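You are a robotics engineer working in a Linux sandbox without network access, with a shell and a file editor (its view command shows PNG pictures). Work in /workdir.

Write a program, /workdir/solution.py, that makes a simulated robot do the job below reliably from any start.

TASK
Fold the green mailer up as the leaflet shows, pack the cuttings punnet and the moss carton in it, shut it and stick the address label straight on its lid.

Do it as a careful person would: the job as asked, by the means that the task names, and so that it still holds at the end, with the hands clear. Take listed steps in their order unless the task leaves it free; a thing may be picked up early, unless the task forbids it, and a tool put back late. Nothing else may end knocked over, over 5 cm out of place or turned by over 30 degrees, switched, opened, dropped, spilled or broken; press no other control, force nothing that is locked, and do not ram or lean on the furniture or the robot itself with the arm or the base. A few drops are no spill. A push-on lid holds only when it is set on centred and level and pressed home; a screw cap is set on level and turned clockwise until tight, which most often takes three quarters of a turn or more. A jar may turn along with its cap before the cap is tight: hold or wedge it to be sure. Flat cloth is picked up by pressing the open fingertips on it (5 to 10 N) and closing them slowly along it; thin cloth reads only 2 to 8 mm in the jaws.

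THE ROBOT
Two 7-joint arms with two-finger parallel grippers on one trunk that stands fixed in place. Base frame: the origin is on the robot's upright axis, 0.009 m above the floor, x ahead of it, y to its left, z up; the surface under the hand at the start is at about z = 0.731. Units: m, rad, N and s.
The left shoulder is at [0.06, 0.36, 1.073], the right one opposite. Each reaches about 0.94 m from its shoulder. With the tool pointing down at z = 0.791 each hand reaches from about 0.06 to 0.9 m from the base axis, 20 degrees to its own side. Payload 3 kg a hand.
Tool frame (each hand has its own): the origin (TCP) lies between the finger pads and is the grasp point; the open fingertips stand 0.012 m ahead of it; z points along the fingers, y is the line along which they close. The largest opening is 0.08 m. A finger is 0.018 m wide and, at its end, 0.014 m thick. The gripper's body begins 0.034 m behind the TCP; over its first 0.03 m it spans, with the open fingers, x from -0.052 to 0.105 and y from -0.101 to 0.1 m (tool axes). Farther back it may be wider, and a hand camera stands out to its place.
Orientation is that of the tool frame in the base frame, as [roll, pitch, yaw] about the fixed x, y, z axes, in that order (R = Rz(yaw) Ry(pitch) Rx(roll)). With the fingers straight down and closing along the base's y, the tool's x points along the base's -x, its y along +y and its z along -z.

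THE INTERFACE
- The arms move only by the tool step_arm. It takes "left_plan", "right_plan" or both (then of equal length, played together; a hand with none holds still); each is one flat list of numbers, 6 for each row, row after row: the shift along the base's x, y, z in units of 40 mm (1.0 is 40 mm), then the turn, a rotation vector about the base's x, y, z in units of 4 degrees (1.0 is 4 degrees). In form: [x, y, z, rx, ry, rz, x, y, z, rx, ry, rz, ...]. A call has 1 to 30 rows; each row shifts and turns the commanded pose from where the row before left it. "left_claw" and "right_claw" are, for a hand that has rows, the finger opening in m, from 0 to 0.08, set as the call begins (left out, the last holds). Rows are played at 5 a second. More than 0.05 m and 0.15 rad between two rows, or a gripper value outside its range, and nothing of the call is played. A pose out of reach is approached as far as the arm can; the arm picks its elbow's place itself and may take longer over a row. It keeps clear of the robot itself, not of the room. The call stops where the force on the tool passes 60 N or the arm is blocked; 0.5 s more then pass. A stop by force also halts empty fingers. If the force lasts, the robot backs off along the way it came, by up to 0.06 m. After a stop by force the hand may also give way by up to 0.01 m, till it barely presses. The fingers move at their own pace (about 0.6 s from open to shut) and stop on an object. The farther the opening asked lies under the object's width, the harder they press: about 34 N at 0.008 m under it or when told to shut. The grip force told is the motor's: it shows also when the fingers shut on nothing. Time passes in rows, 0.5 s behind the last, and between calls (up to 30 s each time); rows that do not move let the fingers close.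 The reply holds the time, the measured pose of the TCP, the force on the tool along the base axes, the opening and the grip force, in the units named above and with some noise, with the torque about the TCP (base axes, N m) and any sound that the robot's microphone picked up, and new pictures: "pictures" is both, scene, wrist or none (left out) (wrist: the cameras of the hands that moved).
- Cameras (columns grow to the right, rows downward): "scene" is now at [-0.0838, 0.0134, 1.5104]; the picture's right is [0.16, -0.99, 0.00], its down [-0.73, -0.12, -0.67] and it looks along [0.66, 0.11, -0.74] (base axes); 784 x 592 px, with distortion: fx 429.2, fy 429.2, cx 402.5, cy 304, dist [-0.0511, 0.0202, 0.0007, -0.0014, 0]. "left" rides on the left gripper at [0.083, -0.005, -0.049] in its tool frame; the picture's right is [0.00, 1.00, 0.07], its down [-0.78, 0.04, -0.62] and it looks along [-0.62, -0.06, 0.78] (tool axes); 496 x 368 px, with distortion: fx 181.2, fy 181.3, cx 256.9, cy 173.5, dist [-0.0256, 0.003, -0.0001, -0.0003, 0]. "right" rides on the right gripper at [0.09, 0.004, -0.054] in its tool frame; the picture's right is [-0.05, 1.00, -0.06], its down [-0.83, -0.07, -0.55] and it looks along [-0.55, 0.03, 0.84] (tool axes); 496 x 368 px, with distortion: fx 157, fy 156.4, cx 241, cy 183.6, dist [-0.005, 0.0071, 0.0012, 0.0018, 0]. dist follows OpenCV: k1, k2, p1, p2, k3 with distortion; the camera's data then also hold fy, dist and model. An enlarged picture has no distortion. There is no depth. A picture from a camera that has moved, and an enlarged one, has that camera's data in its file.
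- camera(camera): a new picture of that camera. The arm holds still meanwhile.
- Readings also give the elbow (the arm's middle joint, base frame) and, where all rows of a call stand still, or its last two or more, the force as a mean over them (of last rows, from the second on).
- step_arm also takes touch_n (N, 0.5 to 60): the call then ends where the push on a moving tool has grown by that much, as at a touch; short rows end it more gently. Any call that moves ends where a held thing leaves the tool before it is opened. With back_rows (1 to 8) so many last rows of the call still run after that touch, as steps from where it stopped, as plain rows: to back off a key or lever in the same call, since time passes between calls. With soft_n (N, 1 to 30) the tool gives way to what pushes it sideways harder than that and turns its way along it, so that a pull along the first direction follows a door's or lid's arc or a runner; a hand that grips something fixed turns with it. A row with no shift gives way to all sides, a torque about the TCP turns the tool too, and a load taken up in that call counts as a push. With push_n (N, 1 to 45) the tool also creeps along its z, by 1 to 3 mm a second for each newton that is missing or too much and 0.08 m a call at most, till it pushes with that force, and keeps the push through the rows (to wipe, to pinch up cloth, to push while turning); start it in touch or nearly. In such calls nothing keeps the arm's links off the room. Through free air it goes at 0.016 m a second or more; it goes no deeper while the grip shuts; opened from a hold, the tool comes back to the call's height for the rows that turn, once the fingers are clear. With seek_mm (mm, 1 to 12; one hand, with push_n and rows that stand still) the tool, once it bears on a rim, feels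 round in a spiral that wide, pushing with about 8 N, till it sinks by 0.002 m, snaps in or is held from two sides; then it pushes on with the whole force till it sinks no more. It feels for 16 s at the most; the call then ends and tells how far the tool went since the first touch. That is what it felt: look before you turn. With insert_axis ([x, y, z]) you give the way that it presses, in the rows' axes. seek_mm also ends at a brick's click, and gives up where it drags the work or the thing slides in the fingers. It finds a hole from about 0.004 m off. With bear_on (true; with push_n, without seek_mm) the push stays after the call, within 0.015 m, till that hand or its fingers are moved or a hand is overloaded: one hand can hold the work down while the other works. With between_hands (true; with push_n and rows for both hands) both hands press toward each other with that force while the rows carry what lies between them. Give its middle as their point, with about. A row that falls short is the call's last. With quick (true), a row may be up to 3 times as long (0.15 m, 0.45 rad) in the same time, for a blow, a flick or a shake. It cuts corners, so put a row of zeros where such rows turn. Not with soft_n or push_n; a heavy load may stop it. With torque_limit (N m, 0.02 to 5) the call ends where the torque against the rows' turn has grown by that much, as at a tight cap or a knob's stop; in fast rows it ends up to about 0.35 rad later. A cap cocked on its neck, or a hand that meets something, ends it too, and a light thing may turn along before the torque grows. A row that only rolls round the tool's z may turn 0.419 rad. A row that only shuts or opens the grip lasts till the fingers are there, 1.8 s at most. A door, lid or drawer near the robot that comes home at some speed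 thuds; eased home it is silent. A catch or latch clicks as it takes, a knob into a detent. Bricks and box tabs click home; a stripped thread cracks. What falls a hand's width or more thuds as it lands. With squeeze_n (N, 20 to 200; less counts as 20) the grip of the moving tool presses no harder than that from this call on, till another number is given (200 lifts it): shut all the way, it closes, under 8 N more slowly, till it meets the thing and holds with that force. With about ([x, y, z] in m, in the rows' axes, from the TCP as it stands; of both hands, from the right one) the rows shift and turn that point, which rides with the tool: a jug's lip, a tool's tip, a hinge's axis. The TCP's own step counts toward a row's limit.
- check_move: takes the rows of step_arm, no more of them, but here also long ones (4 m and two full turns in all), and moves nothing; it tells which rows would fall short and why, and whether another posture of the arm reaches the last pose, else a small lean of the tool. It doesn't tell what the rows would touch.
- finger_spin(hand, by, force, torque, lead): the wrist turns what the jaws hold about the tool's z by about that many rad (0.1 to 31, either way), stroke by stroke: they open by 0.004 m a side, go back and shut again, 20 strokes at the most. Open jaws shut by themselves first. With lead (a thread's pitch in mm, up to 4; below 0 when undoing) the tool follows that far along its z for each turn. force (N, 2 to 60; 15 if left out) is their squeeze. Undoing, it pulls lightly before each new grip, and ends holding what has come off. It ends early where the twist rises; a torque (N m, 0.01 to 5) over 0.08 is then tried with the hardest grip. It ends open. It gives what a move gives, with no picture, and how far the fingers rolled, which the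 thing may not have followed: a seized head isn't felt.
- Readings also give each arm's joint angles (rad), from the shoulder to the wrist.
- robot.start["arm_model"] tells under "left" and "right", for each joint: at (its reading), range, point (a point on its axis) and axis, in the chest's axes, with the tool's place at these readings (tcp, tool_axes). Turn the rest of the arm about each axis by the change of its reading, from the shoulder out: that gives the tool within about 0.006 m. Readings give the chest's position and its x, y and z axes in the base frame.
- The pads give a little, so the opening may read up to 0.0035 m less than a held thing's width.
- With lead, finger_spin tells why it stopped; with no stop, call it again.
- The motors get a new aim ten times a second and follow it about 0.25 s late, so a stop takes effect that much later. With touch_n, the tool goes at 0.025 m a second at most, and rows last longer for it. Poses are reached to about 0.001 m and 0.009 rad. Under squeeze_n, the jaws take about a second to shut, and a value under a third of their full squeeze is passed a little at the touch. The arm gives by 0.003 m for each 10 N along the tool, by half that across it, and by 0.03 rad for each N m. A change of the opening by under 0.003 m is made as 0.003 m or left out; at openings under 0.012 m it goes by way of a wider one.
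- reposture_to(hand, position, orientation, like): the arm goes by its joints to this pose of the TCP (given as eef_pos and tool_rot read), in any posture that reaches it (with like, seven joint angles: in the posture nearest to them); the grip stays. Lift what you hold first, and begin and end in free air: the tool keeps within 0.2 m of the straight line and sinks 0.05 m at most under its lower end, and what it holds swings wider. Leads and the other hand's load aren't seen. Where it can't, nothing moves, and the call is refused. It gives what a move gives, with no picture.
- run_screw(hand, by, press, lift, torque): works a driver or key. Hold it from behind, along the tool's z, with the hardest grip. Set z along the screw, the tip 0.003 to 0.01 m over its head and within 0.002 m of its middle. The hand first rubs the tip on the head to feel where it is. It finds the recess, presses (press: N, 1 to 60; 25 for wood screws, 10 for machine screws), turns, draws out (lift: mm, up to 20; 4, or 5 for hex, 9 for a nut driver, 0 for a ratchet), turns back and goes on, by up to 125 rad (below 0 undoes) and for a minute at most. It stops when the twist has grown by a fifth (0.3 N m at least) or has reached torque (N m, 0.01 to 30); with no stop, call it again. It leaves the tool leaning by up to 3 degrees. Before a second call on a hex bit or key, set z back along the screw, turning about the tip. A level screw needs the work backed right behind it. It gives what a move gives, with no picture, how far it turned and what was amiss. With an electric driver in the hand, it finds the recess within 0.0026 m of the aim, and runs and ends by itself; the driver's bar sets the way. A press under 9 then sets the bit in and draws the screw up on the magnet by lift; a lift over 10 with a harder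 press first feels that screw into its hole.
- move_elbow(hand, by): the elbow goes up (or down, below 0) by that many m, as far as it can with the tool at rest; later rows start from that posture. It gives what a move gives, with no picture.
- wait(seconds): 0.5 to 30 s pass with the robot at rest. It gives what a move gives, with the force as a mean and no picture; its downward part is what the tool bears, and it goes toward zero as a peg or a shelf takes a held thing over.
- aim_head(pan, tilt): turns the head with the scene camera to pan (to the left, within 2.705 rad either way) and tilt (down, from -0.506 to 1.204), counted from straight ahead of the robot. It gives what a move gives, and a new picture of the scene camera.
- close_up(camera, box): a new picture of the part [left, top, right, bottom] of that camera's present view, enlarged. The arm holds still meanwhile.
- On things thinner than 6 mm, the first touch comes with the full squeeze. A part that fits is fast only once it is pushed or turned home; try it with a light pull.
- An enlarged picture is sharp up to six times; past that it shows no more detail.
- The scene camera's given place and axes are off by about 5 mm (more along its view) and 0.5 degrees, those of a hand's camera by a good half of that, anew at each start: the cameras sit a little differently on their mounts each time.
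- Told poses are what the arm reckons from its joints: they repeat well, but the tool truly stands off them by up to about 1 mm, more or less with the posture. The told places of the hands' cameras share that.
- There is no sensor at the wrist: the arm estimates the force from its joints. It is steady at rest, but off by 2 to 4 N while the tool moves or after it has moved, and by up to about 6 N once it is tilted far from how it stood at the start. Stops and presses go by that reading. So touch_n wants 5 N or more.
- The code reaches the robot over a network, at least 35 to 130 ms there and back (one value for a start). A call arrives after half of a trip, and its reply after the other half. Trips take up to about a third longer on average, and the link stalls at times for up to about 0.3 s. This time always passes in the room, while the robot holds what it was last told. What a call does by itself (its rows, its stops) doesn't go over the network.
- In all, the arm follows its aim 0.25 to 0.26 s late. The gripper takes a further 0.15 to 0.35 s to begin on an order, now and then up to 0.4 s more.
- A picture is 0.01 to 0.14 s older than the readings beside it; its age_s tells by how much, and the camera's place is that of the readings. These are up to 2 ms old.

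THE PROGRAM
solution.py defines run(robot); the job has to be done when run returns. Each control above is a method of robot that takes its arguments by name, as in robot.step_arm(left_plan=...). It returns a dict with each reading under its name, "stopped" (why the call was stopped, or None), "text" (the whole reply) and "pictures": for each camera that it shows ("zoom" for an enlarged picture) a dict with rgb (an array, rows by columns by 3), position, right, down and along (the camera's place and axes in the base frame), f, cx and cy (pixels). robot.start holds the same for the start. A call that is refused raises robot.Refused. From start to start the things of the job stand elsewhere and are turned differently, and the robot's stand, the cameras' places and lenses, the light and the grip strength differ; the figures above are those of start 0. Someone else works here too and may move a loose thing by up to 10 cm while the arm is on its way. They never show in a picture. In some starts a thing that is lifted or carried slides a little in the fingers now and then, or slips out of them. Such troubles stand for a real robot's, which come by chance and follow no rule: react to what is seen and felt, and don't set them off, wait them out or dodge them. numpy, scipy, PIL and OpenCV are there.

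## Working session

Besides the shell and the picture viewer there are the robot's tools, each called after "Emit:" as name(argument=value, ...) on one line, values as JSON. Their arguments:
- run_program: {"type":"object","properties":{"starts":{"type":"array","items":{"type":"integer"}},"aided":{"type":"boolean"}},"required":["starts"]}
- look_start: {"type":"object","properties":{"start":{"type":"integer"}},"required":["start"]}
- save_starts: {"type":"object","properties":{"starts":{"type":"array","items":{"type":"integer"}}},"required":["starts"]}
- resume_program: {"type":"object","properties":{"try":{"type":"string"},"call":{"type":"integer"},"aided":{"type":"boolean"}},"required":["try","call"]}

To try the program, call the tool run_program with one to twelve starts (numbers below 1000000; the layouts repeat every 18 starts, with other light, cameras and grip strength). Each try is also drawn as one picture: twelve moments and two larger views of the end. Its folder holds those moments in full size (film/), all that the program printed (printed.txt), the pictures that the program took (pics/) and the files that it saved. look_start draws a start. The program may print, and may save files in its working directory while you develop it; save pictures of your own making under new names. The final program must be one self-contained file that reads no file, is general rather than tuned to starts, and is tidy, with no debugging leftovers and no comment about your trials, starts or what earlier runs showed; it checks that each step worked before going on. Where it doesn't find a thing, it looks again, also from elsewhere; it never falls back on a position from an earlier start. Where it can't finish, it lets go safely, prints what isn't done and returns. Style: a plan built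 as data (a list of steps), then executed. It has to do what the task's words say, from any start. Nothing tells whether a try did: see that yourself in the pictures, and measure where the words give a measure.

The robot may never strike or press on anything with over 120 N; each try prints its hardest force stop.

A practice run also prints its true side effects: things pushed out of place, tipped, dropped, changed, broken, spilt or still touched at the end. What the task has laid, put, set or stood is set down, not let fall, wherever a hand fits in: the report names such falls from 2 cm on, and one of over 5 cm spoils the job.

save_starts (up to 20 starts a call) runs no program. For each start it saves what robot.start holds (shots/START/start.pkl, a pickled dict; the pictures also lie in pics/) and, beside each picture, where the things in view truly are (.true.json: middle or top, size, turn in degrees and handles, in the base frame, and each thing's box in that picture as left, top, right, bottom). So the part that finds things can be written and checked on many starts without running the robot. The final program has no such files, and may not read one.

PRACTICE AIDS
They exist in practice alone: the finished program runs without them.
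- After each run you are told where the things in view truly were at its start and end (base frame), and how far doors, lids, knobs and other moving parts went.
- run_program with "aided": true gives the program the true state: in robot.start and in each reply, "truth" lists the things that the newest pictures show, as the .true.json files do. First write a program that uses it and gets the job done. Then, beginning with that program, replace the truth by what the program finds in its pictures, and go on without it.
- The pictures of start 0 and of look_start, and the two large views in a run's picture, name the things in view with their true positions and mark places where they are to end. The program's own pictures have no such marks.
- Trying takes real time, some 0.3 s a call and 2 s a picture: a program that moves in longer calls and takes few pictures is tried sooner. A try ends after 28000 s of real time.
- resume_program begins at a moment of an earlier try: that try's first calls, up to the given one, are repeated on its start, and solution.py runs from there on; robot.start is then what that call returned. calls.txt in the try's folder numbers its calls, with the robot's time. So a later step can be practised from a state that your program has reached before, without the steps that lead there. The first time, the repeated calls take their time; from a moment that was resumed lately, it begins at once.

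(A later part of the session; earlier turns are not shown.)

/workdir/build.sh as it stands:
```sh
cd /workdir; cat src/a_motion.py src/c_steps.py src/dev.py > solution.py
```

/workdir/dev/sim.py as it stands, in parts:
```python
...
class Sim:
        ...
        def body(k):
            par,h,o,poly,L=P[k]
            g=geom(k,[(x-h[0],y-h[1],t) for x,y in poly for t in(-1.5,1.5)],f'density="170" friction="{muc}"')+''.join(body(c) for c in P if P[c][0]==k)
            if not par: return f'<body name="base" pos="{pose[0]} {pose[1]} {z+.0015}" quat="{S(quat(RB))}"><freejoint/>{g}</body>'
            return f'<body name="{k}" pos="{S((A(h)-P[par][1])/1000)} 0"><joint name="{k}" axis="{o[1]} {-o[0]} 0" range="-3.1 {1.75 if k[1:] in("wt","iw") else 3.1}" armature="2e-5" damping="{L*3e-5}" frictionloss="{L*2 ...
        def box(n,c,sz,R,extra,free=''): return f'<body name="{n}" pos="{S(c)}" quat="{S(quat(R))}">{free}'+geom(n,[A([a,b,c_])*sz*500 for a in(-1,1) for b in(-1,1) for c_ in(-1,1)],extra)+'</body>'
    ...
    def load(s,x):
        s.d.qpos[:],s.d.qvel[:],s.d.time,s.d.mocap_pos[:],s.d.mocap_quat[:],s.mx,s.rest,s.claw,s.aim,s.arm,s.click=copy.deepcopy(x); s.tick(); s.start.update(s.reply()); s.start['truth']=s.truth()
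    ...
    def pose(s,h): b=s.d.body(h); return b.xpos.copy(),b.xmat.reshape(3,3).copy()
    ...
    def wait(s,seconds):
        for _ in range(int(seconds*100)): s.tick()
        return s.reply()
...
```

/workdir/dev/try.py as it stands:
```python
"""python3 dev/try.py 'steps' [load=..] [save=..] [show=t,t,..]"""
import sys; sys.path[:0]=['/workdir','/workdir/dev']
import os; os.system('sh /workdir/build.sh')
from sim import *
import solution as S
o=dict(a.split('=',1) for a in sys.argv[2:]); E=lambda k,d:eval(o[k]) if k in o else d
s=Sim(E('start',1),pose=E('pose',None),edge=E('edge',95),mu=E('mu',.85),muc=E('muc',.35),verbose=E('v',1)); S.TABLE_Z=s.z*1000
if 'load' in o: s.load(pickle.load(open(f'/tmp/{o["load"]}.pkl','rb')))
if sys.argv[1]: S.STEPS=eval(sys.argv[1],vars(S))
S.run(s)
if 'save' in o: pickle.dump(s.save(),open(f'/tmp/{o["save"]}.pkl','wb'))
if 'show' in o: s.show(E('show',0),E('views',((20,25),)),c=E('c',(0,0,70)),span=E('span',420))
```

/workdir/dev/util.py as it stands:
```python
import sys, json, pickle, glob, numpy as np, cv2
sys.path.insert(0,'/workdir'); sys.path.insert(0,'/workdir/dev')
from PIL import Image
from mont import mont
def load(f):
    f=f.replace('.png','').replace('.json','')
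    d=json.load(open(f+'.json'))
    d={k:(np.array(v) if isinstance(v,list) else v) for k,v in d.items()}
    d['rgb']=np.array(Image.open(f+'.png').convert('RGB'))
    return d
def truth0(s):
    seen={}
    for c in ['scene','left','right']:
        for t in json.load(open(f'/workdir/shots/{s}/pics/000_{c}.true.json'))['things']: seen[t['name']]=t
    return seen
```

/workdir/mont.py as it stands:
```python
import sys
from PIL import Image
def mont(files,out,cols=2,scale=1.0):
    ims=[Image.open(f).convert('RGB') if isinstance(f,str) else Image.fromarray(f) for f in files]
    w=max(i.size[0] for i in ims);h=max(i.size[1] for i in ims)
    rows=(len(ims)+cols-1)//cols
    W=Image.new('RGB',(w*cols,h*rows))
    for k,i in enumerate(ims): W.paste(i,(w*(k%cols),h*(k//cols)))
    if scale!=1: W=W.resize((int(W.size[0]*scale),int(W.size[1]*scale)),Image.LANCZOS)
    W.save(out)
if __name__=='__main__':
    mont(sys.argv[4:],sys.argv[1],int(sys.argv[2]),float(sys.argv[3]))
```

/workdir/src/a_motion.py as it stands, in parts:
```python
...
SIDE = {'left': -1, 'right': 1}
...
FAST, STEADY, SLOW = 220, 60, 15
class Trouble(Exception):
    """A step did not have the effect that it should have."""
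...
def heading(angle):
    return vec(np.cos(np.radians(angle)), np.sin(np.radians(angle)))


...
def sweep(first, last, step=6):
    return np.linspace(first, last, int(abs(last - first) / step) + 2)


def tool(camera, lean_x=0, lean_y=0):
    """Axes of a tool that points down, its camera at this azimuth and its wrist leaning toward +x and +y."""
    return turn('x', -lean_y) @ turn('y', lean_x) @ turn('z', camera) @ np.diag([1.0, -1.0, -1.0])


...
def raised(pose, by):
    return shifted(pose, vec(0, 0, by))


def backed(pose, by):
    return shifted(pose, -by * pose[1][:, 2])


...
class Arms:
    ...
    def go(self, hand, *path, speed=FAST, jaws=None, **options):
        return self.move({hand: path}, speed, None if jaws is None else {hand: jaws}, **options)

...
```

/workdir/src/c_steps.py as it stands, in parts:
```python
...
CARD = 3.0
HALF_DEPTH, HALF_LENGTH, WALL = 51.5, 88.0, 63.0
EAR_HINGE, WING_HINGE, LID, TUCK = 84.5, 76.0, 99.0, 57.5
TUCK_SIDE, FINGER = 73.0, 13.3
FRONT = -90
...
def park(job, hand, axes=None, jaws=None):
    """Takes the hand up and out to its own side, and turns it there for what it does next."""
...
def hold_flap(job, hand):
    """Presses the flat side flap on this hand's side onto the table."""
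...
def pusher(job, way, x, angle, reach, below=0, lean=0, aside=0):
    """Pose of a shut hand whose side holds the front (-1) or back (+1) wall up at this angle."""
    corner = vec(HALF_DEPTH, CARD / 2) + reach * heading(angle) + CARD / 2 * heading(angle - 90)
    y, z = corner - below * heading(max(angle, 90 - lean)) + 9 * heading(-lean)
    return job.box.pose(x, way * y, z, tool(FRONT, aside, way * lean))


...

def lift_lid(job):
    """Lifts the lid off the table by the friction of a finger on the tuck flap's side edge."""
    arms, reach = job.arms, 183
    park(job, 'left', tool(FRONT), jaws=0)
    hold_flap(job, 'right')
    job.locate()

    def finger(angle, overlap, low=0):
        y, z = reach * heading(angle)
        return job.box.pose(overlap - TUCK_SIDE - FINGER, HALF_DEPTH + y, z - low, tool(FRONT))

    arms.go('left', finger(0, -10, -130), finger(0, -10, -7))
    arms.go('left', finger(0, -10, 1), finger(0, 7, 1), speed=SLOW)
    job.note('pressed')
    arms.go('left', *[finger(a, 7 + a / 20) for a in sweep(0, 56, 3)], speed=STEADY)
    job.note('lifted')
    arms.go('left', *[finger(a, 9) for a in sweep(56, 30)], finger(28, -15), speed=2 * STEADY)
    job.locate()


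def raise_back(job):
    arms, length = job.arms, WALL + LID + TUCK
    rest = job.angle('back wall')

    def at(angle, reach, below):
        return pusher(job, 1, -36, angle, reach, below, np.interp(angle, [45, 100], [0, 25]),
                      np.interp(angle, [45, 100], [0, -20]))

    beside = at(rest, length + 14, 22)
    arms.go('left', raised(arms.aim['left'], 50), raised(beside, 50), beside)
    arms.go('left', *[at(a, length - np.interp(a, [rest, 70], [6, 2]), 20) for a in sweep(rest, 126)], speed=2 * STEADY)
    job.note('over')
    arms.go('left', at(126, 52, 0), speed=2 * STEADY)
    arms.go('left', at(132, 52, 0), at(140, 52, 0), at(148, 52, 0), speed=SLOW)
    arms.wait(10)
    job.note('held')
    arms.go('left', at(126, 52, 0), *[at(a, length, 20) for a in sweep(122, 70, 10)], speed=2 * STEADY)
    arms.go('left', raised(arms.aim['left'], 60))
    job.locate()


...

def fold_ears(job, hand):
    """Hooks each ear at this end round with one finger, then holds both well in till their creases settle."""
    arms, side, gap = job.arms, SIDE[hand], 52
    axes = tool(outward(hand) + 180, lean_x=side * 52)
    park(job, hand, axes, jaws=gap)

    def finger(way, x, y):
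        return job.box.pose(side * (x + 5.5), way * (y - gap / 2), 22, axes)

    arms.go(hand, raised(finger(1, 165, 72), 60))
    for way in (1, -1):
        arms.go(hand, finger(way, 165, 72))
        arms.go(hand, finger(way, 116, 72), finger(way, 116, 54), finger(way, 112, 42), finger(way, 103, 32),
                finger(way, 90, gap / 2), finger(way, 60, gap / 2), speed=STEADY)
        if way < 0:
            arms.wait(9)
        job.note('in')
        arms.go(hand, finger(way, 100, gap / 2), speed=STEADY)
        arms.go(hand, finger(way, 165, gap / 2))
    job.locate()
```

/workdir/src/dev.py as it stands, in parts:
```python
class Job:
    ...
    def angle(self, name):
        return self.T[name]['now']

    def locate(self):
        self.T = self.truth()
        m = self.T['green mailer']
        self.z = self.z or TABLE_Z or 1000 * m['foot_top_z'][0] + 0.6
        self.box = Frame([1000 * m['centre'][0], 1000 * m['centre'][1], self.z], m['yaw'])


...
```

```bash
cd /workdir && python3 - <<'E'
s=open('src/c_steps.py').read()
s=s.replace("""    rest = job.angle('back wall')
""","""    rest = job.angle('back wall')
    if rest < 10:
        raise Trouble('the lid stayed flat')
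""")
s=s.replace("""    arms.go('left', *[finger(a, 7 + a / 20) for a in sweep(0, 56, 3)], speed=STEADY)
""","""    arms.go('left', *[finger(a, 7 + a / 20) for a in sweep(0, 2, 3)], speed=SLOW)
    job.note('2')
    arms.go('left', *[finger(a, 7 + a / 20) for a in sweep(2, 56, 3)], speed=STEADY)
""")
open('src/c_steps.py','w').write(s)
E
python3 dev/try.py '' | tail -9
```

```text
   [ Lf/table:3 Lf/tf:5 Rf/riw:27 ]
25 2 (477, 147, 737, -100.5, 0) [-2, 1, 0] [0, -1, 25] 
   [ Lf/tf:2 Rf/riw:26 ]
30 lifted (478, 148, 737, -100.7, 0) [0, 0, 0] [-1, 0, 24] 
   [ Rf/riw:26 ]
32  (478, 149, 737, -100.7, 0) [0, 0, 0] [-1, 0, 24] 
TROUBLE raise_back the lid stayed flat
   [  ]
32  (478, 149, 737, -100.7, 0) [0, 0, 0] [-1, 0, 24] 
```

Emit:
run_program(starts=[1], aided=true)

```text
start 1: the program ran to its end; ended at 37 s after 29 calls; force stops 0; side effects: pk box right inner is still touched; picture: runs/020_start1/film.png
truly, at the start (base frame, m): green mailer middle [0.487, 0.145, 0.736], turned -99.0 degrees; cuttings punnet middle [0.497, -0.423, 0.746], turned -39.0 degrees; green mailer inside top [0.491, 0.144, 0.738], turned -99.0 degrees; moss carton middle [0.371, -0.183, 0.743], turned 68.0 degrees; address label middle [0.491, -0.254, 0.81], turned -81.0 degrees; label feeder middle [0.536, -0.247, 0.772], turned -81.0 degrees; mailer leaflet middle [0.689, -0.357, 0.876], turned -103.0 degrees; light switch rocker middle [0.873, 0.11, 1.188], turned to 7.0 degrees (shut -7.0, open 7.0); green mailer right inner wall middle [0.457, -0.042, 0.736], turned to -0.0 degrees (shut 90.0, open 0.0); green mailer back wall middle [0.57, 0.131, 0.736], turned to -0.0 degrees (shut 90.0, open 0.0); green mailer left back ear middle [0.585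, 0.238, 0.736], turned to 0.0 degrees (shut 90.0, open 0.0); green mailer lid middle [0.65, 0.118, 0.736], turned to -0.0 degrees (shut 90.0, open 0.0); green mailer left lid wing middle [0.666, 0.217, 0.736], turned to 0.0 degrees (shut 90.0, open 0.0); green mailer right wall top middle [0.463, -0.008, 0.736], turned to -0.0 degrees (shut 90.0, open 0.0); clear pane middle [0.295, -0.527, 0.793], turned -138.0 degrees; green mailer left outer wall middle [0.507, 0.263, 0.736], turned to -0.0 degrees (shut 90.0, open 0.0)
truly, at the end (base frame, m): green mailer middle [0.476, 0.147, 0.737], turned -100.0 degrees; cuttings punnet middle [0.497, -0.423, 0.746], turned -39.0 degrees; green mailer inside top [0.48, 0.146, 0.738], turned -100.0 degrees; moss carton middle [0.371, -0.183, 0.743], turned 68.0 degrees; address label middle [0.491, -0.254, 0.81], turned -81.0 degrees; green mailer right wall top middle [0.45, -0.006, 0.736], turned to -0.1 degrees (shut 90.0, open 0.0); green mailer right inner wall middle [0.444, -0.04, 0.736], turned to 0.4 degrees (shut 90.0, open 0.0); green mailer right outer wall middle [0.456, 0.028, 0.736], turned to -0.4 degrees (shut 90.0, open 0.0); green mailer right back ear middle [0.538, 0.027, 0.737], turned to 0.7 degrees (shut 90.0, open 0.0); green mailer right front ear middle [0.377, 0.054, 0.737], turned to 1.2 degrees (shut 90.0, open 0.0); green mailer left lid wing middle [0.655, 0.218, 0.736], turned to 0.0 degrees (shut 90.0, open 0.0); green mailer tuck flap middle [0.715, 0.106, 0.736], turned to 0.1 degrees (shut 90.0, open 0.0); green mailer lid middle [0.638, 0.119, 0.736], turned to 0.4 degrees (shut 90.0, open 0.0); green mailer left back ear middle [0.574, 0.239, 0.736], turned to 0.0 degrees (shut 90.0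, open 0.0); green mailer right lid wing middle [0.621, 0.02, 0.736], turned to -0.0 degrees (shut 90.0, open 0.0); green mailer back wall middle [0.558, 0.133, 0.736], turned to -0.4 degrees (shut 90.0, open 0.0)
truly, parts that move: light switch rocker turns from -7 (shut) to 7 (open) degrees: 7 at the start, 7 to 7 on the way, 7 at the end; green mailer right inner wall turns from 90 (shut) to 0 (open) degrees: -0 at the start, -0 to 0.6 on the way, 0.4 at the end; green mailer back wall turns from 90 (shut) to 0 (open) degrees: -0 at the start, -0.4 to 0.2 on the way, -0.4 at the end; green mailer left back ear turns from 90 (shut) to 0 (open) degrees: 0 at the start, 0 to 0 on the way, 0 at the end; green mailer lid turns from 90 (shut) to 0 (open) degrees: -0 at the start, -0 to 0.4 on the way, 0.4 at the end; green mailer left lid wing turns from 90 (shut) to 0 (open) degrees: 0 at the start, 0 to 0 on the way, 0 at the end; green mailer right wall top turns from 90 (shut) to 0 (open) degrees: -0 at the start, -0.3 to 0.4 on the way, -0.1 at the end; green mailer left outer wall turns from 90 (shut) to 0 (open) degrees: -0 at the start, -0 to -0 on the way, 0 at the end
1  (487, 145, 736, -99.0, 0) 
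9 pressed (488, 144, 736, -99.0, 0) [2, -3, 15] [-1, 0, -1] 
10 dragged (477, 146, 736, -99.0, 0) [1, 1, 12] [-1, 0, -1] 
12  (475, 147, 736, -99.0, 0) [0, -2, 0] [-1, 0, -1] 
22  (475, 147, 736, -99.0, 0) [2, -1, 0] [0, 1, 26] 
27 pressed (476, 147, 736, -100.0, 0) [-7, 1, 3] [1, 0, 26] 
29 2 (476, 146, 740, -100.0, 1) [-5, 4, -1] [2, -1, 26] 
34 lifted (476, 147, 737, -100.0, 0) [2, 0, 0] [1, 1, 25] 
36  (476, 147, 737, -100.0, 0) [1, -2, 0] [2, 0, 26] 
TROUBLE raise_back the lid stayed flat
36  (476, 147, 737, -100.0, 0) [1, -2, 0] [2, 0, 26]
```

```bash
cd /workdir
python3 - <<'E'
s=open('src/c_steps.py').read()
a=s.index('def lift_lid'); b=s.index('def fold_ears')
new='''def hold_base(job, hand, y, lean):
    """Presses the base onto the table with both fingers."""
    axes = tool(FRONT, lean_y=lean)
    park(job, hand, axes, jaws=70)
    touching = job.box.pose(SIDE[hand] * 25, y, CARD + 9 * heading(lean)[1], axes)
    job.arms.go(hand, raised(touching, 120), raised(touching, 6))
    job.arms.go(hand, raised(touching, -8), speed=SLOW)


def raise_front(job):
    arms = job.arms
    park(job, 'right', tool(FRONT, 0, -25), jaws=0)
    hold_base(job, 'left', 34, 30)
    job.locate()

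    def at(angle, reach, below):
        return pusher(job, -1, 36, angle, reach, below, np.interp(angle, [60, 120], [25, 18]), 10)

    beside = at(0, WALL + 8, 16)
    arms.go('right', backed(beside, 130), beside)
    arms.go('right', *[at(a, WALL - np.interp(a, [0, 50], [4, 0]), np.interp(a, [0, 90], [16, 11]))
                       for a in sweep(0, 126)], speed=STEADY)
    job.note('over')
    arms.go('right', at(132, 52, 0), at(140, 52, 0), at(150, 52, 0), speed=SLOW)
    arms.wait(10)
    job.note('held')
    arms.go('right', *[at(a, WALL, 11) for a in sweep(132, 60, 10)], speed=STEADY)
    arms.go('right', raised(arms.aim['right'], 60))
    job.locate()


def lift_lid(job):
    """Lifts the lid off the table by the friction of a finger on the tuck flap's side edge."""
    arms, reach = job.arms, 183
    park(job, 'left', tool(FRONT), jaws=0)
    hold_base(job, 'right', -5, 0)
    job.locate()

    def finger(angle, overlap, low=0):
        y, z = reach * heading(angle)
        return job.box.pose(overlap - TUCK_SIDE - FINGER, HALF_DEPTH + y, z - low, tool(FRONT))

    arms.go('left', finger(0, -120, -150), finger(0, -10, -60), finger(0, -10, -7))
    arms.go('left', finger(0, -10, 1), finger(0, 7, 1), speed=SLOW)
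    job.note('pressed')
    arms.go('left', *[finger(a, 7 + a / 20) for a in sweep(0, 56, 12)], finger(45, 0), finger(40, -15))
    job.locate()


def raise_back(job):
    arms, length = job.arms, WALL + LID + TUCK
    rest = job.angle('back wall')
    if rest < 10:
        raise Trouble('the lid stayed flat')
    hold_flap(job, 'right')

    def at(angle, reach, below):
        return pusher(job, 1, -20, angle, reach, below, np.interp(angle, [45, 100], [0, 15]),
                      np.interp(angle, [45, 100], [0, -20]))

    beside = at(rest, length + 14, 22)
    arms.go('left', raised(arms.aim['left'], 50), raised(beside, 50), beside)
    arms.go('left', *[at(a, length - np.interp(a, [rest, 70], [6, 2]), 20) for a in sweep(rest, 126)], speed=2 * STEADY)
    job.note('over')
    arms.go('left', at(126, 52, 0), speed=2 * STEADY)
    arms.go('left', at(132, 52, 0), at(140, 52, 0), at(150, 52, 0), speed=SLOW)
    arms.wait(10)
    job.note('held')
    arms.go('left', at(126, 52, 0), *[at(a, length, 20) for a in sweep(122, 70, 10)], speed=2 * STEADY)
    arms.go('left', raised(arms.aim['left'], 60))
    job.locate()


'''
s=s[:a]+new+s[b:]
open('src/c_steps.py','w').write(s)
d=open('src/dev.py').read()
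d=d[:d.index('STEPS =')]+"STEPS = [(park, 'right'), (drag, 'left', 0, -16), (raise_front,), (lift_lid,), (raise_back,), (park, 'left')]\n"+d[d.index('\n\ndef run'):]
open('src/dev.py','w').write(d)
E
time python3 dev/try.py '' save=a | tail -n +7
```

```text
   [ Lf/base:15 ]
10  (472, 147, 736, -99.0, 0) [0, 0, 0] [0, 0, 0] 
   [ Lf/base:20 ]
22  (472, 147, 736, -99.0, 0) [0, 0, 20] [0, 0, 0] 
   [ Lf/base:23 Rf/fw:8 (0.003, 'cam/body') ('r', (-0.048, 7)) ]
30 over (474, 146, 737, -97.7, 0) [0, 3, 20] [0, -5, 0] fw=122
   [ Lf/base:22 Rf/fw:9 lfe/low:7 base/rfe:27 base/lfe:27 rfe/row:7 Lcam/Rbody:10 (-0.015, 'cam/body') ]
42 held (478, 144, 736, -95.5, 0) [0, 6, 20] [1, -9, 11] fw=140 lfe=-10 rfe=-10
   [ base/rfe:16 base/lfe:16 Lf/base:22 Rf/fw:6 rfe/row:3 lfe/low:3 Lcam/Rbody:6 (-0.009, 'cam/body') ]
45  (478, 144, 736, -95.5, 0) [0, 3, 20] [0, 0, 0] fw=73 lfe=-4 rfe=-4
   [ Lf/base:20 Rf/base:21 ('r', (-0.038, 1)) ]
56  (477, 144, 736, -95.5, 0) [0, 0, 0] [0, 0, 21] fw=73 lfe=-4 rfe=-4
   [ Rf/base:22 Lf/table:14 Lf/tf:4 (0.015, 'side-/wrist') ]
61 pressed (477, 143, 736, -96.4, 0) [-5, 2, 3] [1, -1, 21] fw=73 lfe=-4 rfe=-4
   [ Lf/table:3 Rf/base:23 Lf/tf:4 (0.015, 'side-/wrist') ]
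63  (478, 143, 736, -97.0, 0) [0, 0, 0] [1, 0, 21] bw=3 fw=73 lfe=-4 rfe=-4
TROUBLE raise_back the lid stayed flat
   [  ]
63  (478, 143, 736, -97.0, 0) [0, 0, 0] [1, 0, 21] bw=3 fw=73 lfe=-4 rfe=-4
real	0m10.920s
user	0m10.834s
sys	0m0.136s
```

```bash
cd /workdir && sed -i "s/hold_base(job, 'left', 34, 30)/hold_base(job, 'left', 40, 38)/; s/np.interp(angle, \[60, 120\], \[25, 18\]), 10)/25, 10)/" src/c_steps.py && cat > /tmp/t.py <<'E'
import sys; sys.argv=['','','v=0']
exec(open('/workdir/dev/try.py').read())
d=mujoco.MjData(s.m)
for t,q in s.film[-14:]:
    d.qpos[:]=q; mujoco.mj_forward(s.m,d); b=d.body('tf'); f=d.body('left'); tip=f.xpos+.012*f.xmat.reshape(3,3)[:,2]
    print(round(t,1),(b.xmat.reshape(3,3).T@(tip-b.xpos)*1000).round(1),np.degrees([d.joint(k).qpos[0] for k in('bw','l','tf')]).round(1))
E
python3 /tmp/t.py | tail -16
```

```text
TROUBLE raise_back the lid stayed flat
64  (479, 142, 736, -96.4, 0) [0, 0, 0] [2, 0, 21] bw=3 fw=74 lfe=-9 rfe=-9
60.5 [-88.9  21.1  -1.6] [-0.1 -0.   0. ]
60.7 [-86.2  21.1  -1.6] [-0.1 -0.   0. ]
60.9 [-86.1  20.9  -1.6] [-0.1 -0.1  0.1]
61.1 [-86.1  20.5  -1.6] [-0.1 -0.   0.1]
61.6 [-86.2  20.2  -1.6] [-0.1 -0.1  0. ]
61.8 [-86.2  20.   -1.6] [-0.  -0.1  0.1]
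62.0 [-86.2  18.9  -3.4] [7.1 5.  0.7]
62.2 [-86.3  17.6  -4.9] [15.5 10.2  1. ]
62.4 [-86.4  17.5  -0.8] [23.9 12.9  0.8]
62.6 [-84.  -28.1 117.9] [ 2.9 -0.8 -0.1]
62.8 [-82.6 -54.6 142.6] [ 2.8 -0.9 -0.1]
63.0 [-91.7 -34.5 124.8] [ 2.8 -0.9 -0.1]
63.2 [-106.3  -22.9  111.6] [ 2.8 -0.9 -0.1]
63.7 [-107.9  -21.6  110.1] [ 2.8 -0.9 -0.1]
```

Emit:
run_program(starts=[1], aided=true)

```text
start 1: the program ran to its end; ended at 64 s after 34 calls; force stops 0; side effects: none; picture: runs/021_start1/film.png
truly, at the start (base frame, m): green mailer middle [0.487, 0.145, 0.736], turned -99.0 degrees; cuttings punnet middle [0.497, -0.423, 0.746], turned -39.0 degrees; green mailer inside top [0.491, 0.144, 0.738], turned -99.0 degrees; moss carton middle [0.371, -0.183, 0.743], turned 68.0 degrees; address label middle [0.491, -0.254, 0.81], turned -81.0 degrees; label feeder middle [0.536, -0.247, 0.772], turned -81.0 degrees; mailer leaflet middle [0.689, -0.357, 0.876], turned -103.0 degrees; light switch rocker middle [0.873, 0.11, 1.188], turned to 7.0 degrees (shut -7.0, open 7.0); green mailer right inner wall middle [0.457, -0.042, 0.736], turned to -0.0 degrees (shut 90.0, open 0.0); green mailer back wall middle [0.57, 0.131, 0.736], turned to -0.0 degrees (shut 90.0, open 0.0); green mailer left back ear middle [0.585, 0.238, 0.736], turned to 0.0 degrees (shut 90.0, open 0.0); green mailer lid middle [0.65, 0.118, 0.736], turned to -0.0 degrees (shut 90.0, open 0.0); green mailer left lid wing middle [0.666, 0.217, 0.736], turned to 0.0 degrees (shut 90.0, open 0.0); green mailer right wall top middle [0.463, -0.008, 0.736], turned to -0.0 degrees (shut 90.0, open 0.0); clear pane middle [0.295, -0.527, 0.793], turned -138.0 degrees;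 green mailer left outer wall middle [0.507, 0.263, 0.736], turned to -0.0 degrees (shut 90.0, open 0.0)
truly, at the end (base frame, m): green mailer middle [0.478, 0.144, 0.748], turned -97.0 degrees; cuttings punnet middle [0.497, -0.423, 0.746], turned -39.0 degrees; green mailer inside top [0.482, 0.143, 0.749], turned -97.0 degrees; moss carton middle [0.371, -0.183, 0.743], turned 68.0 degrees; address label middle [0.491, -0.254, 0.81], turned -81.0 degrees; green mailer front wall middle [0.404, 0.153, 0.78], turned to 27.1 degrees (shut 90.0, open 0.0); green mailer right front ear middle [0.392, 0.046, 0.779], turned to 0.0 degrees (shut 90.0, open 0.0); green mailer right outer wall middle [0.463, 0.025, 0.748], turned to 0.4 degrees (shut 90.0, open 0.0); green mailer left inner wall middle [0.501, 0.331, 0.748], turned to -0.0 degrees (shut 90.0, open 0.0); green mailer right wall top middle [0.459, -0.01, 0.749], turned to -0.1 degrees (shut 90.0, open 0.0); green mailer back wall middle [0.559, 0.134, 0.736], turned to 12.9 degrees (shut 90.0, open 0.0); green mailer right back ear middle [0.544, 0.027, 0.736], turned to 0.1 degrees (shut 90.0, open 0.0); green mailer left wall top middle [0.497, 0.298, 0.748], turned to -0.0 degrees (shut 90.0, open 0.0); green mailer left front ear middle [0.419, 0.26, 0.779], turned to 0.7 degrees (shut 90.0, open 0.0); green mailer right inner wall middle [0.454, -0.043, 0.749], turned to -0.0 degrees (shut 90.0, open 0.0); green mailer left outer wall middle [0.492, 0.263, 0.748], turned to 0.1 degrees (shut 90.0, open 0.0)
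truly, parts that move: light switch rocker turns from -7 (shut) to 7 (open) degrees: 7 at the start, 7 to 7 on the way, 7 at the end; green mailer right inner wall turns from 90 (shut) to 0 (open) degrees: -0 at the start, -0 to -0 on the way, -0 at the end; green mailer back wall turns from 90 (shut) to 0 (open) degrees: -0 at the start, -0 to 32.1 on the way, 12.9 at the end; green mailer left back ear turns from 90 (shut) to 0 (open) degrees: 0 at the start, 0 to 0.2 on the way, 0.2 at the end; green mailer lid turns from 90 (shut) to 0 (open) degrees: -0 at the start, -0 to 0.4 on the way, 0.4 at the end; green mailer left lid wing turns from 90 (shut) to 0 (open) degrees: 0 at the start, 0 to 0 on the way, 0 at the end; green mailer right wall top turns from 90 (shut) to 0 (open) degrees: -0 at the start, -0.1 to -0 on the way, -0.1 at the end; green mailer left outer wall turns from 90 (shut) to 0 (open) degrees: -0 at the start, -0 to 3 on the way, 0.1 at the end
1  (487, 145, 736, -99.0, 0) 
9 pressed (488, 144, 736, -99.0, 0) [2, -3, 15] [0, 0, 0] 
10 dragged (476, 146, 736, -99.0, 0) [1, 3, 12] [0, 0, 0] 
12  (474, 147, 736, -99.0, 0) [1, -2, 0] [0, 0, 0] 
26  (475, 146, 736, -99.0, 0) [0, -5, 22] [-1, 2, 0] 
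35 over (489, 144, 763, -98.0, 31) [1, 10, 23] [-1, -10, 5] bw=31 fw=49 low=3 row=4
48 held (492, 143, 764, -96.0, 32) [-2, 16, 17] [5, -20, 14] bw=32 fw=48 low=3 row=4
52  (477, 144, 736, -97.0, 0) [2, 1, 19] [-2, 3, 0] bw=13 fw=27
TROUBLE lift_lid a pose is out of reach for the right hand
63  (478, 144, 748, -97.0, 13) [2, 0, 0] [0, 0, 0] bw=13 fw=27 right hand out of reach, approached as far as the arm can: row 6 (row 6: joint 1 at its end (1 is at the shoulder); short by 0.017 m and 0.0 rad)
```

```bash
cd /workdir && python3 - <<'E'
import pickle,numpy as np
np.set_printoptions(precision=3,suppress=True,linewidth=200)
st=pickle.load(open('shots/1/start.pkl','rb'))
for h in('left','right'):
    m=st['arm_model'][h]; print(h,np.array(m['range']).T,np.array(m['at']),np.array(m['point']),np.array(m['axis']),sep='\n')
E
tail -5 runs/021_start1/calls.txt | cut -c1-300; ls runs/021_start1 runs/021_start1/film
```

```text
left
[[-2.862 -1.728 -2.862  0.105 -2.862 -0.576 -3.648]
 [ 2.862  1.728  2.862  3.037  2.862  3.124  2.077]]
[ 0.216  0.081  0.122  1.98  -0.011  1.079  0.344]
[[0.06  0.36  0.   ]
 [0.06  0.36  0.   ]
 [0.085 0.354 0.315]
 [0.162 0.327 0.308]
 [0.518 0.201 0.201]
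 [0.518 0.201 0.201]
 [0.602 0.171 0.094]]
[[ 0.     0.    -1.   ]
 [ 0.214  0.977  0.   ]
 [-0.079  0.017 -0.997]
 [ 0.332  0.943 -0.01 ]
 [-0.831  0.297  0.47 ]
 [ 0.337  0.942 -0.   ]
 [-0.003  0.001  1.   ]]
right
[[-2.862 -1.728 -2.862  0.105 -2.862 -0.576 -3.648]
 [ 2.862  1.728  2.862  3.037  2.862  3.124  2.077]]
[ 0.132 -0.303  0.117  2.683  0.051  0.76   0.208]
[[ 0.06  -0.36   0.   ]
 [ 0.06  -0.36   0.   ]
 [-0.034 -0.372  0.302]
 [ 0.043 -0.353  0.326]
 [ 0.359 -0.282  0.105]
 [ 0.359 -0.282  0.105]
 [ 0.445 -0.264 -0.002]]
[[ 0.     0.     1.   ]
 [-0.132  0.991  0.   ]
 [-0.296 -0.04   0.954]
 [-0.241  0.97  -0.035]
 [ 0.674  0.142 -0.725]
 [-0.206  0.979  0.   ]
 [ 0.     0.    -1.   ]]
30 58.5 s step_arm
31 60.4 s step_arm
32 62.7 s step_arm
33 62.8 s camera
34 64.0 s wait
runs/021_start1:
calls.txt
film
film.png
pics
printed.txt
solution.py

runs/021_start1/film:
00_0s.png
01_1s.png
02_9s.png
03_11s.png
04_19s.png
05_25s.png
06_35s.png
07_35s.png
08_48s.png
09_52s.png
10_63s.png
11_64s.png
```

View /workdir/runs/021_start1/film.png

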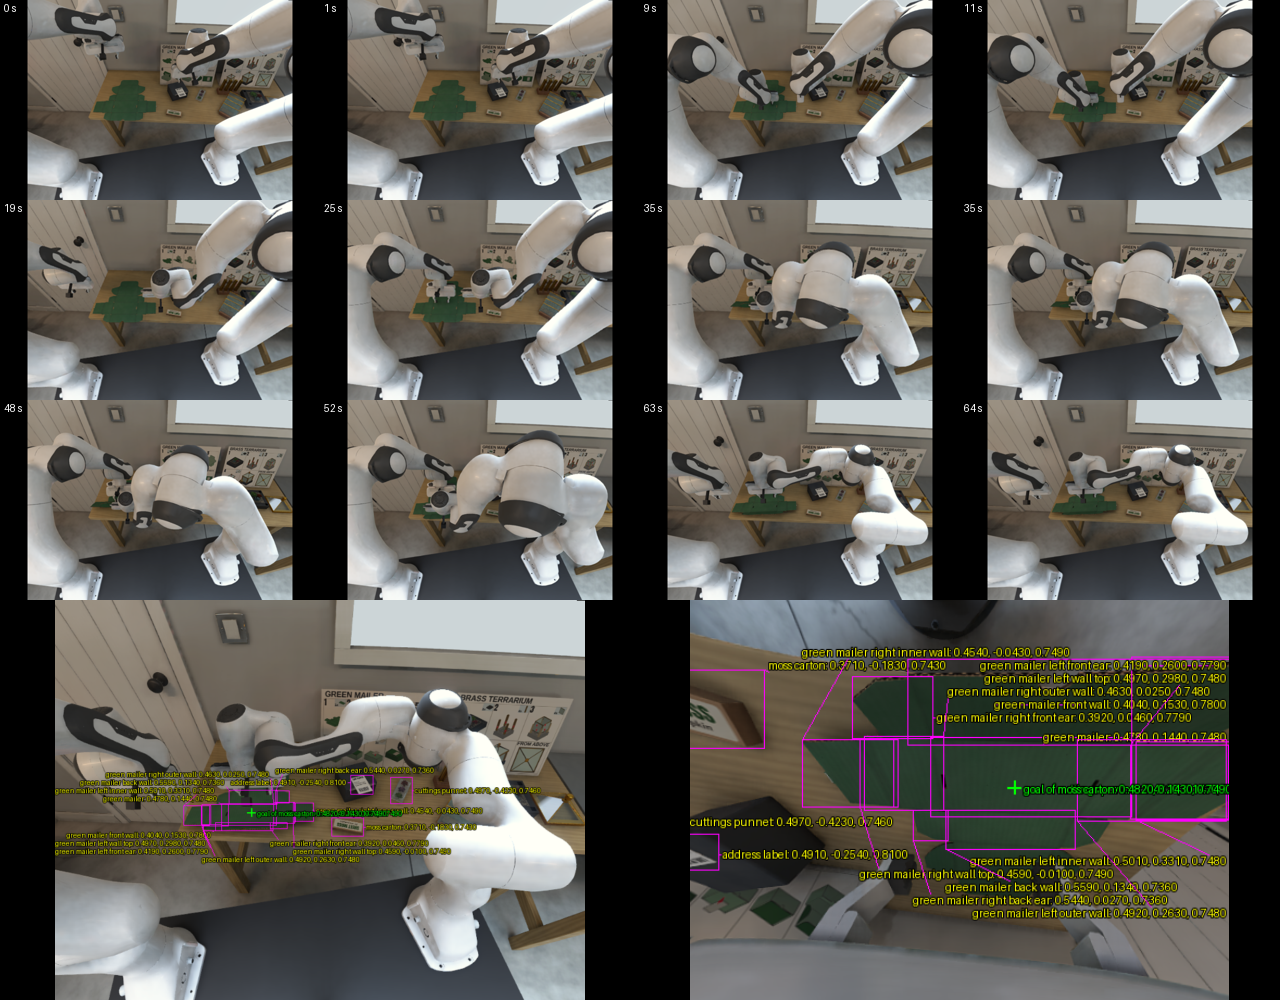

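```bash
cd /workdir
python3 - <<'E'
import sys; sys.path[:0]=['dev']
from util import *
import numpy as np
for s in range(18):
    T=truth0(s); m=T['green mailer']; f=T.get('label feeder'); l=T.get('mailer leaflet')
    sw=T.get('light switch rocker')
    if not l: print(s,'no leaflet',m['centre'][:2],m['yaw'],f and f['centre'][:2]); continue
    a=np.radians(l['yaw']+90); n=np.array([np.cos(a),np.sin(a)]); r=np.array([n[1],-n[0]])
    o=np.array(l['centre'][:2])-.396*n; o+=r*((np.array(f['centre'][:2])-o)@r)
    L=lambda t:(np.array([r,n])@(np.array(t['centre'][:2])-o)*1000).round().astype(int).tolist()+[int(t['yaw']-l['yaw'])] if t else None
    print(s,'yaw',l['yaw'],'station',(o+.085*n-.31*r).round(2),'blank',L(m),'feeder',L(f),'pun',L(T.get('cuttings punnet')),'car',L(T.get('moss carton')),'leaf',L(l)[0])
E
```

```text
0 no leaflet [0.658, 0.362] 142.0 [0.743, -0.016]
1 yaw -103.0 station [0.47 0.09] blank [-371, 86, 4] feeder [0, 222, 22] pun [180, 224, 64] car [-25, 47, 171] leaf 73
2 no leaflet [0.566, 0.419] -59.0 [0.635, 0.114]
3 yaw -100.0 station [0.48 0.18] blank [-325, 195, 95] feeder [0, 235, -9] pun [153, 101, 101] car [-37, 71, -54] leaf 86
4 yaw -76.0 station [0.52 0.41] blank [-280, 136, 21] feeder [0, 219, 23] pun [157, 168, -70] car [11, 75, 198] leaf 122
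5 yaw -89.0 station [0.46 0.24] blank [-429, 233, -79] feeder [0, 203, 18] pun [-104, 195, -73] car [182, 124, 5] leaf 73
6 no leaflet [0.575, 0.301] -103.0 [0.63, -0.019]
7 no leaflet [0.586, 0.196] -103.0 [0.683, -0.123]
8 yaw -86.0 station [0.48 0.34] blank [-329, 178, 117] feeder [0, 240, -6] pun [-3, 70, 87] car [170, 63, 97] leaf 143
9 no leaflet [0.603, 0.159] 151.0 [0.51, -0.26]
10 no leaflet [0.5, 0.23] -94.0 [0.624, -0.026]
11 yaw -101.0 station [0.5  0.18] blank [-259, 117, 51] feeder [0, 229, -9] pun [178, 152, 192] car [-48, 72, -61] leaf 99Traceback (most recent call last):
  File "<stdin>", line 9, in <module>
TypeError: 'NoneType' object is not subscriptable
```

```bash
cd /workdir && cat dev/layouts.py dev/util.py && grep -n "def project" -A12 dev/base.py && python3 dev/layouts.py; python3 - <<'E'
import sys; sys.path[:0]=['/workdir/dev']
from util import *
for s in range(18):
    T=truth0(s); print(s,*[(*T[k]['centre'][:2],int(T[k]['yaw'])) if k in T else None for k in('green mailer','label feeder','cuttings punnet','moss carton')])
E
```

```text
import sys,pickle; sys.path[:0]=['/workdir','/workdir/dev']
import numpy as np,cv2
from base import project
from util import truth0
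ims=[]
for s in range(18):
    d=pickle.load(open(f'shots/{s}/start.pkl','rb')); pic=d['pictures']['scene']; T=truth0(s)
    z=T['green mailer']['foot_top_z'][0]
    k=260
    X,Y=np.meshgrid(np.arange(1.1,0.2,-1/k),np.arange(0.8,-0.55,-1/k),indexing='ij')
    uv=project(pic,np.stack([X,Y,X*0+z],-1)).astype('f4')
    im=cv2.remap(np.ascontiguousarray(pic['rgb'][...,::-1]),uv[...,0],uv[...,1],cv2.INTER_LINEAR)
    P=lambda x,y:(int((0.8-y)*k),int((1.1-x)*k))
    cv2.circle(im,P(.06,-.36),int(.78*k),(255,255,0),1); cv2.circle(im,P(.06,.36),int(.78*k),(0,255,255),1)
    cv2.drawMarker(im,P(.5,0),(255,255,255),0,8)
    cv2.putText(im,str(s),(3,16),0,.6,(255,255,255),2); ims.append(im)
ims+= [ims[0]*0]*2
cv2.imwrite('/tmp/m.png',np.vstack([np.hstack(ims[i:i+4]) for i in range(0,20,4)]))
import sys, json, pickle, glob, numpy as np, cv2
sys.path.insert(0,'/workdir'); sys.path.insert(0,'/workdir/dev')
from PIL import Image
from mont import mont
def load(f):
    f=f.replace('.png','').replace('.json','')
    d=json.load(open(f+'.json'))
    d={k:(np.array(v) if isinstance(v,list) else v) for k,v in d.items()}
    d['rgb']=np.array(Image.open(f+'.png').convert('RGB'))
    return d
def truth0(s):
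    seen={}
    for c in ['scene','left','right']:
        for t in json.load(open(f'/workdir/shots/{s}/pics/000_{c}.true.json'))['things']: seen[t['name']]=t
    return seen
85:def project(pic, P):
86-    d = A(P, float) - pic['position']
87-    z = d @ pic['along']
88-    x, y = d @ pic['right'] / z, d @ pic['down'] / z
89-    if pic.get('dist') is not None:
90-        k1, k2, p1, p2, k3 = pic['dist']
91-        r = x * x + y * y
92-        s = 1 + r * (k1 + r * (k2 + r * k3))
93-        x, y = x * s + 2 * p1 * x * y + p2 * (r + 2 * x * x), y * s + p1 * (r + 2 * y * y) + 2 * p2 * x * y
94-    return np.stack([pic['f'] * x + pic['cx'], pic.get('fy', pic['f']) * y + pic['cy']], -1)
0 (0.658, 0.362, 142) (0.743, -0.016, -78) (0.589, -0.063, 52) (0.621, -0.229, -178)
1 (0.487, 0.145, -99) (0.536, -0.247, -81) (0.497, -0.423, -39) (0.371, -0.183, 68)
2 (0.566, 0.419, -59) (0.635, 0.114, -69) (0.54, -0.066, 41) (0.483, 0.06, 93)
3 (0.595, 0.172, -5) (0.578, -0.155, -109) (0.42, -0.282, 1) (0.423, -0.09, -154)
4 (0.574, 0.393, -55) (0.723, 0.142, -53) (0.711, -0.023, -146) (0.586, 0.096, 122)
5 (0.608, 0.361, -168) (0.586, -0.068, -71) (0.576, 0.036, -162) (0.51, -0.251, -84)
6 (0.575, 0.301, -103) (0.63, -0.019, -77) (0.467, 0.021, -71) (0.635, -0.192, 95)
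7 (0.586, 0.196, -103) (0.683, -0.123, -100) (0.53, -0.154, -137) (0.512, -0.287, 88)
8 (0.573, 0.37, 31) (0.657, 0.046, -92) (0.488, 0.037, 1) (0.493, -0.136, 11)
9 (0.603, 0.159, 151) (0.51, -0.26, -121) (0.427, -0.384, 6) (0.389, -0.173, 57)
10 (0.5, 0.23, -94) (0.624, -0.026, -79) (0.517, -0.144, -30) (0.69, -0.217, 16)
11 (0.526, 0.129, -50) (0.587, -0.147, -110) (0.477, -0.307, 91) (0.442, -0.07, -162)
12 (0.545, 0.142, 19) None (0.349, -0.137, -64) (0.497, -0.303, 22)
13 (0.552, 0.223, -63) None (0.489, -0.305, 80) (0.484, -0.133, -157)
14 (0.447, 0.318, -45) (0.599, 0.048, -90) (0.58, -0.101, -164) (0.454, 0.01, 116)
15 (0.499, 0.314, -103) (0.501, -0.015, -102) (0.578, -0.192, 44) (0.424, -0.246, 100)
16 (0.567, 0.184, -114) (0.611, -0.281, -89) (0.538, -0.175, 27) (0.483, -0.404, -122)
17 (0.569, 0.121, -100) (0.624, -0.182, -94) (0.615, -0.349, 86) (0.45, -0.209, 132)
```

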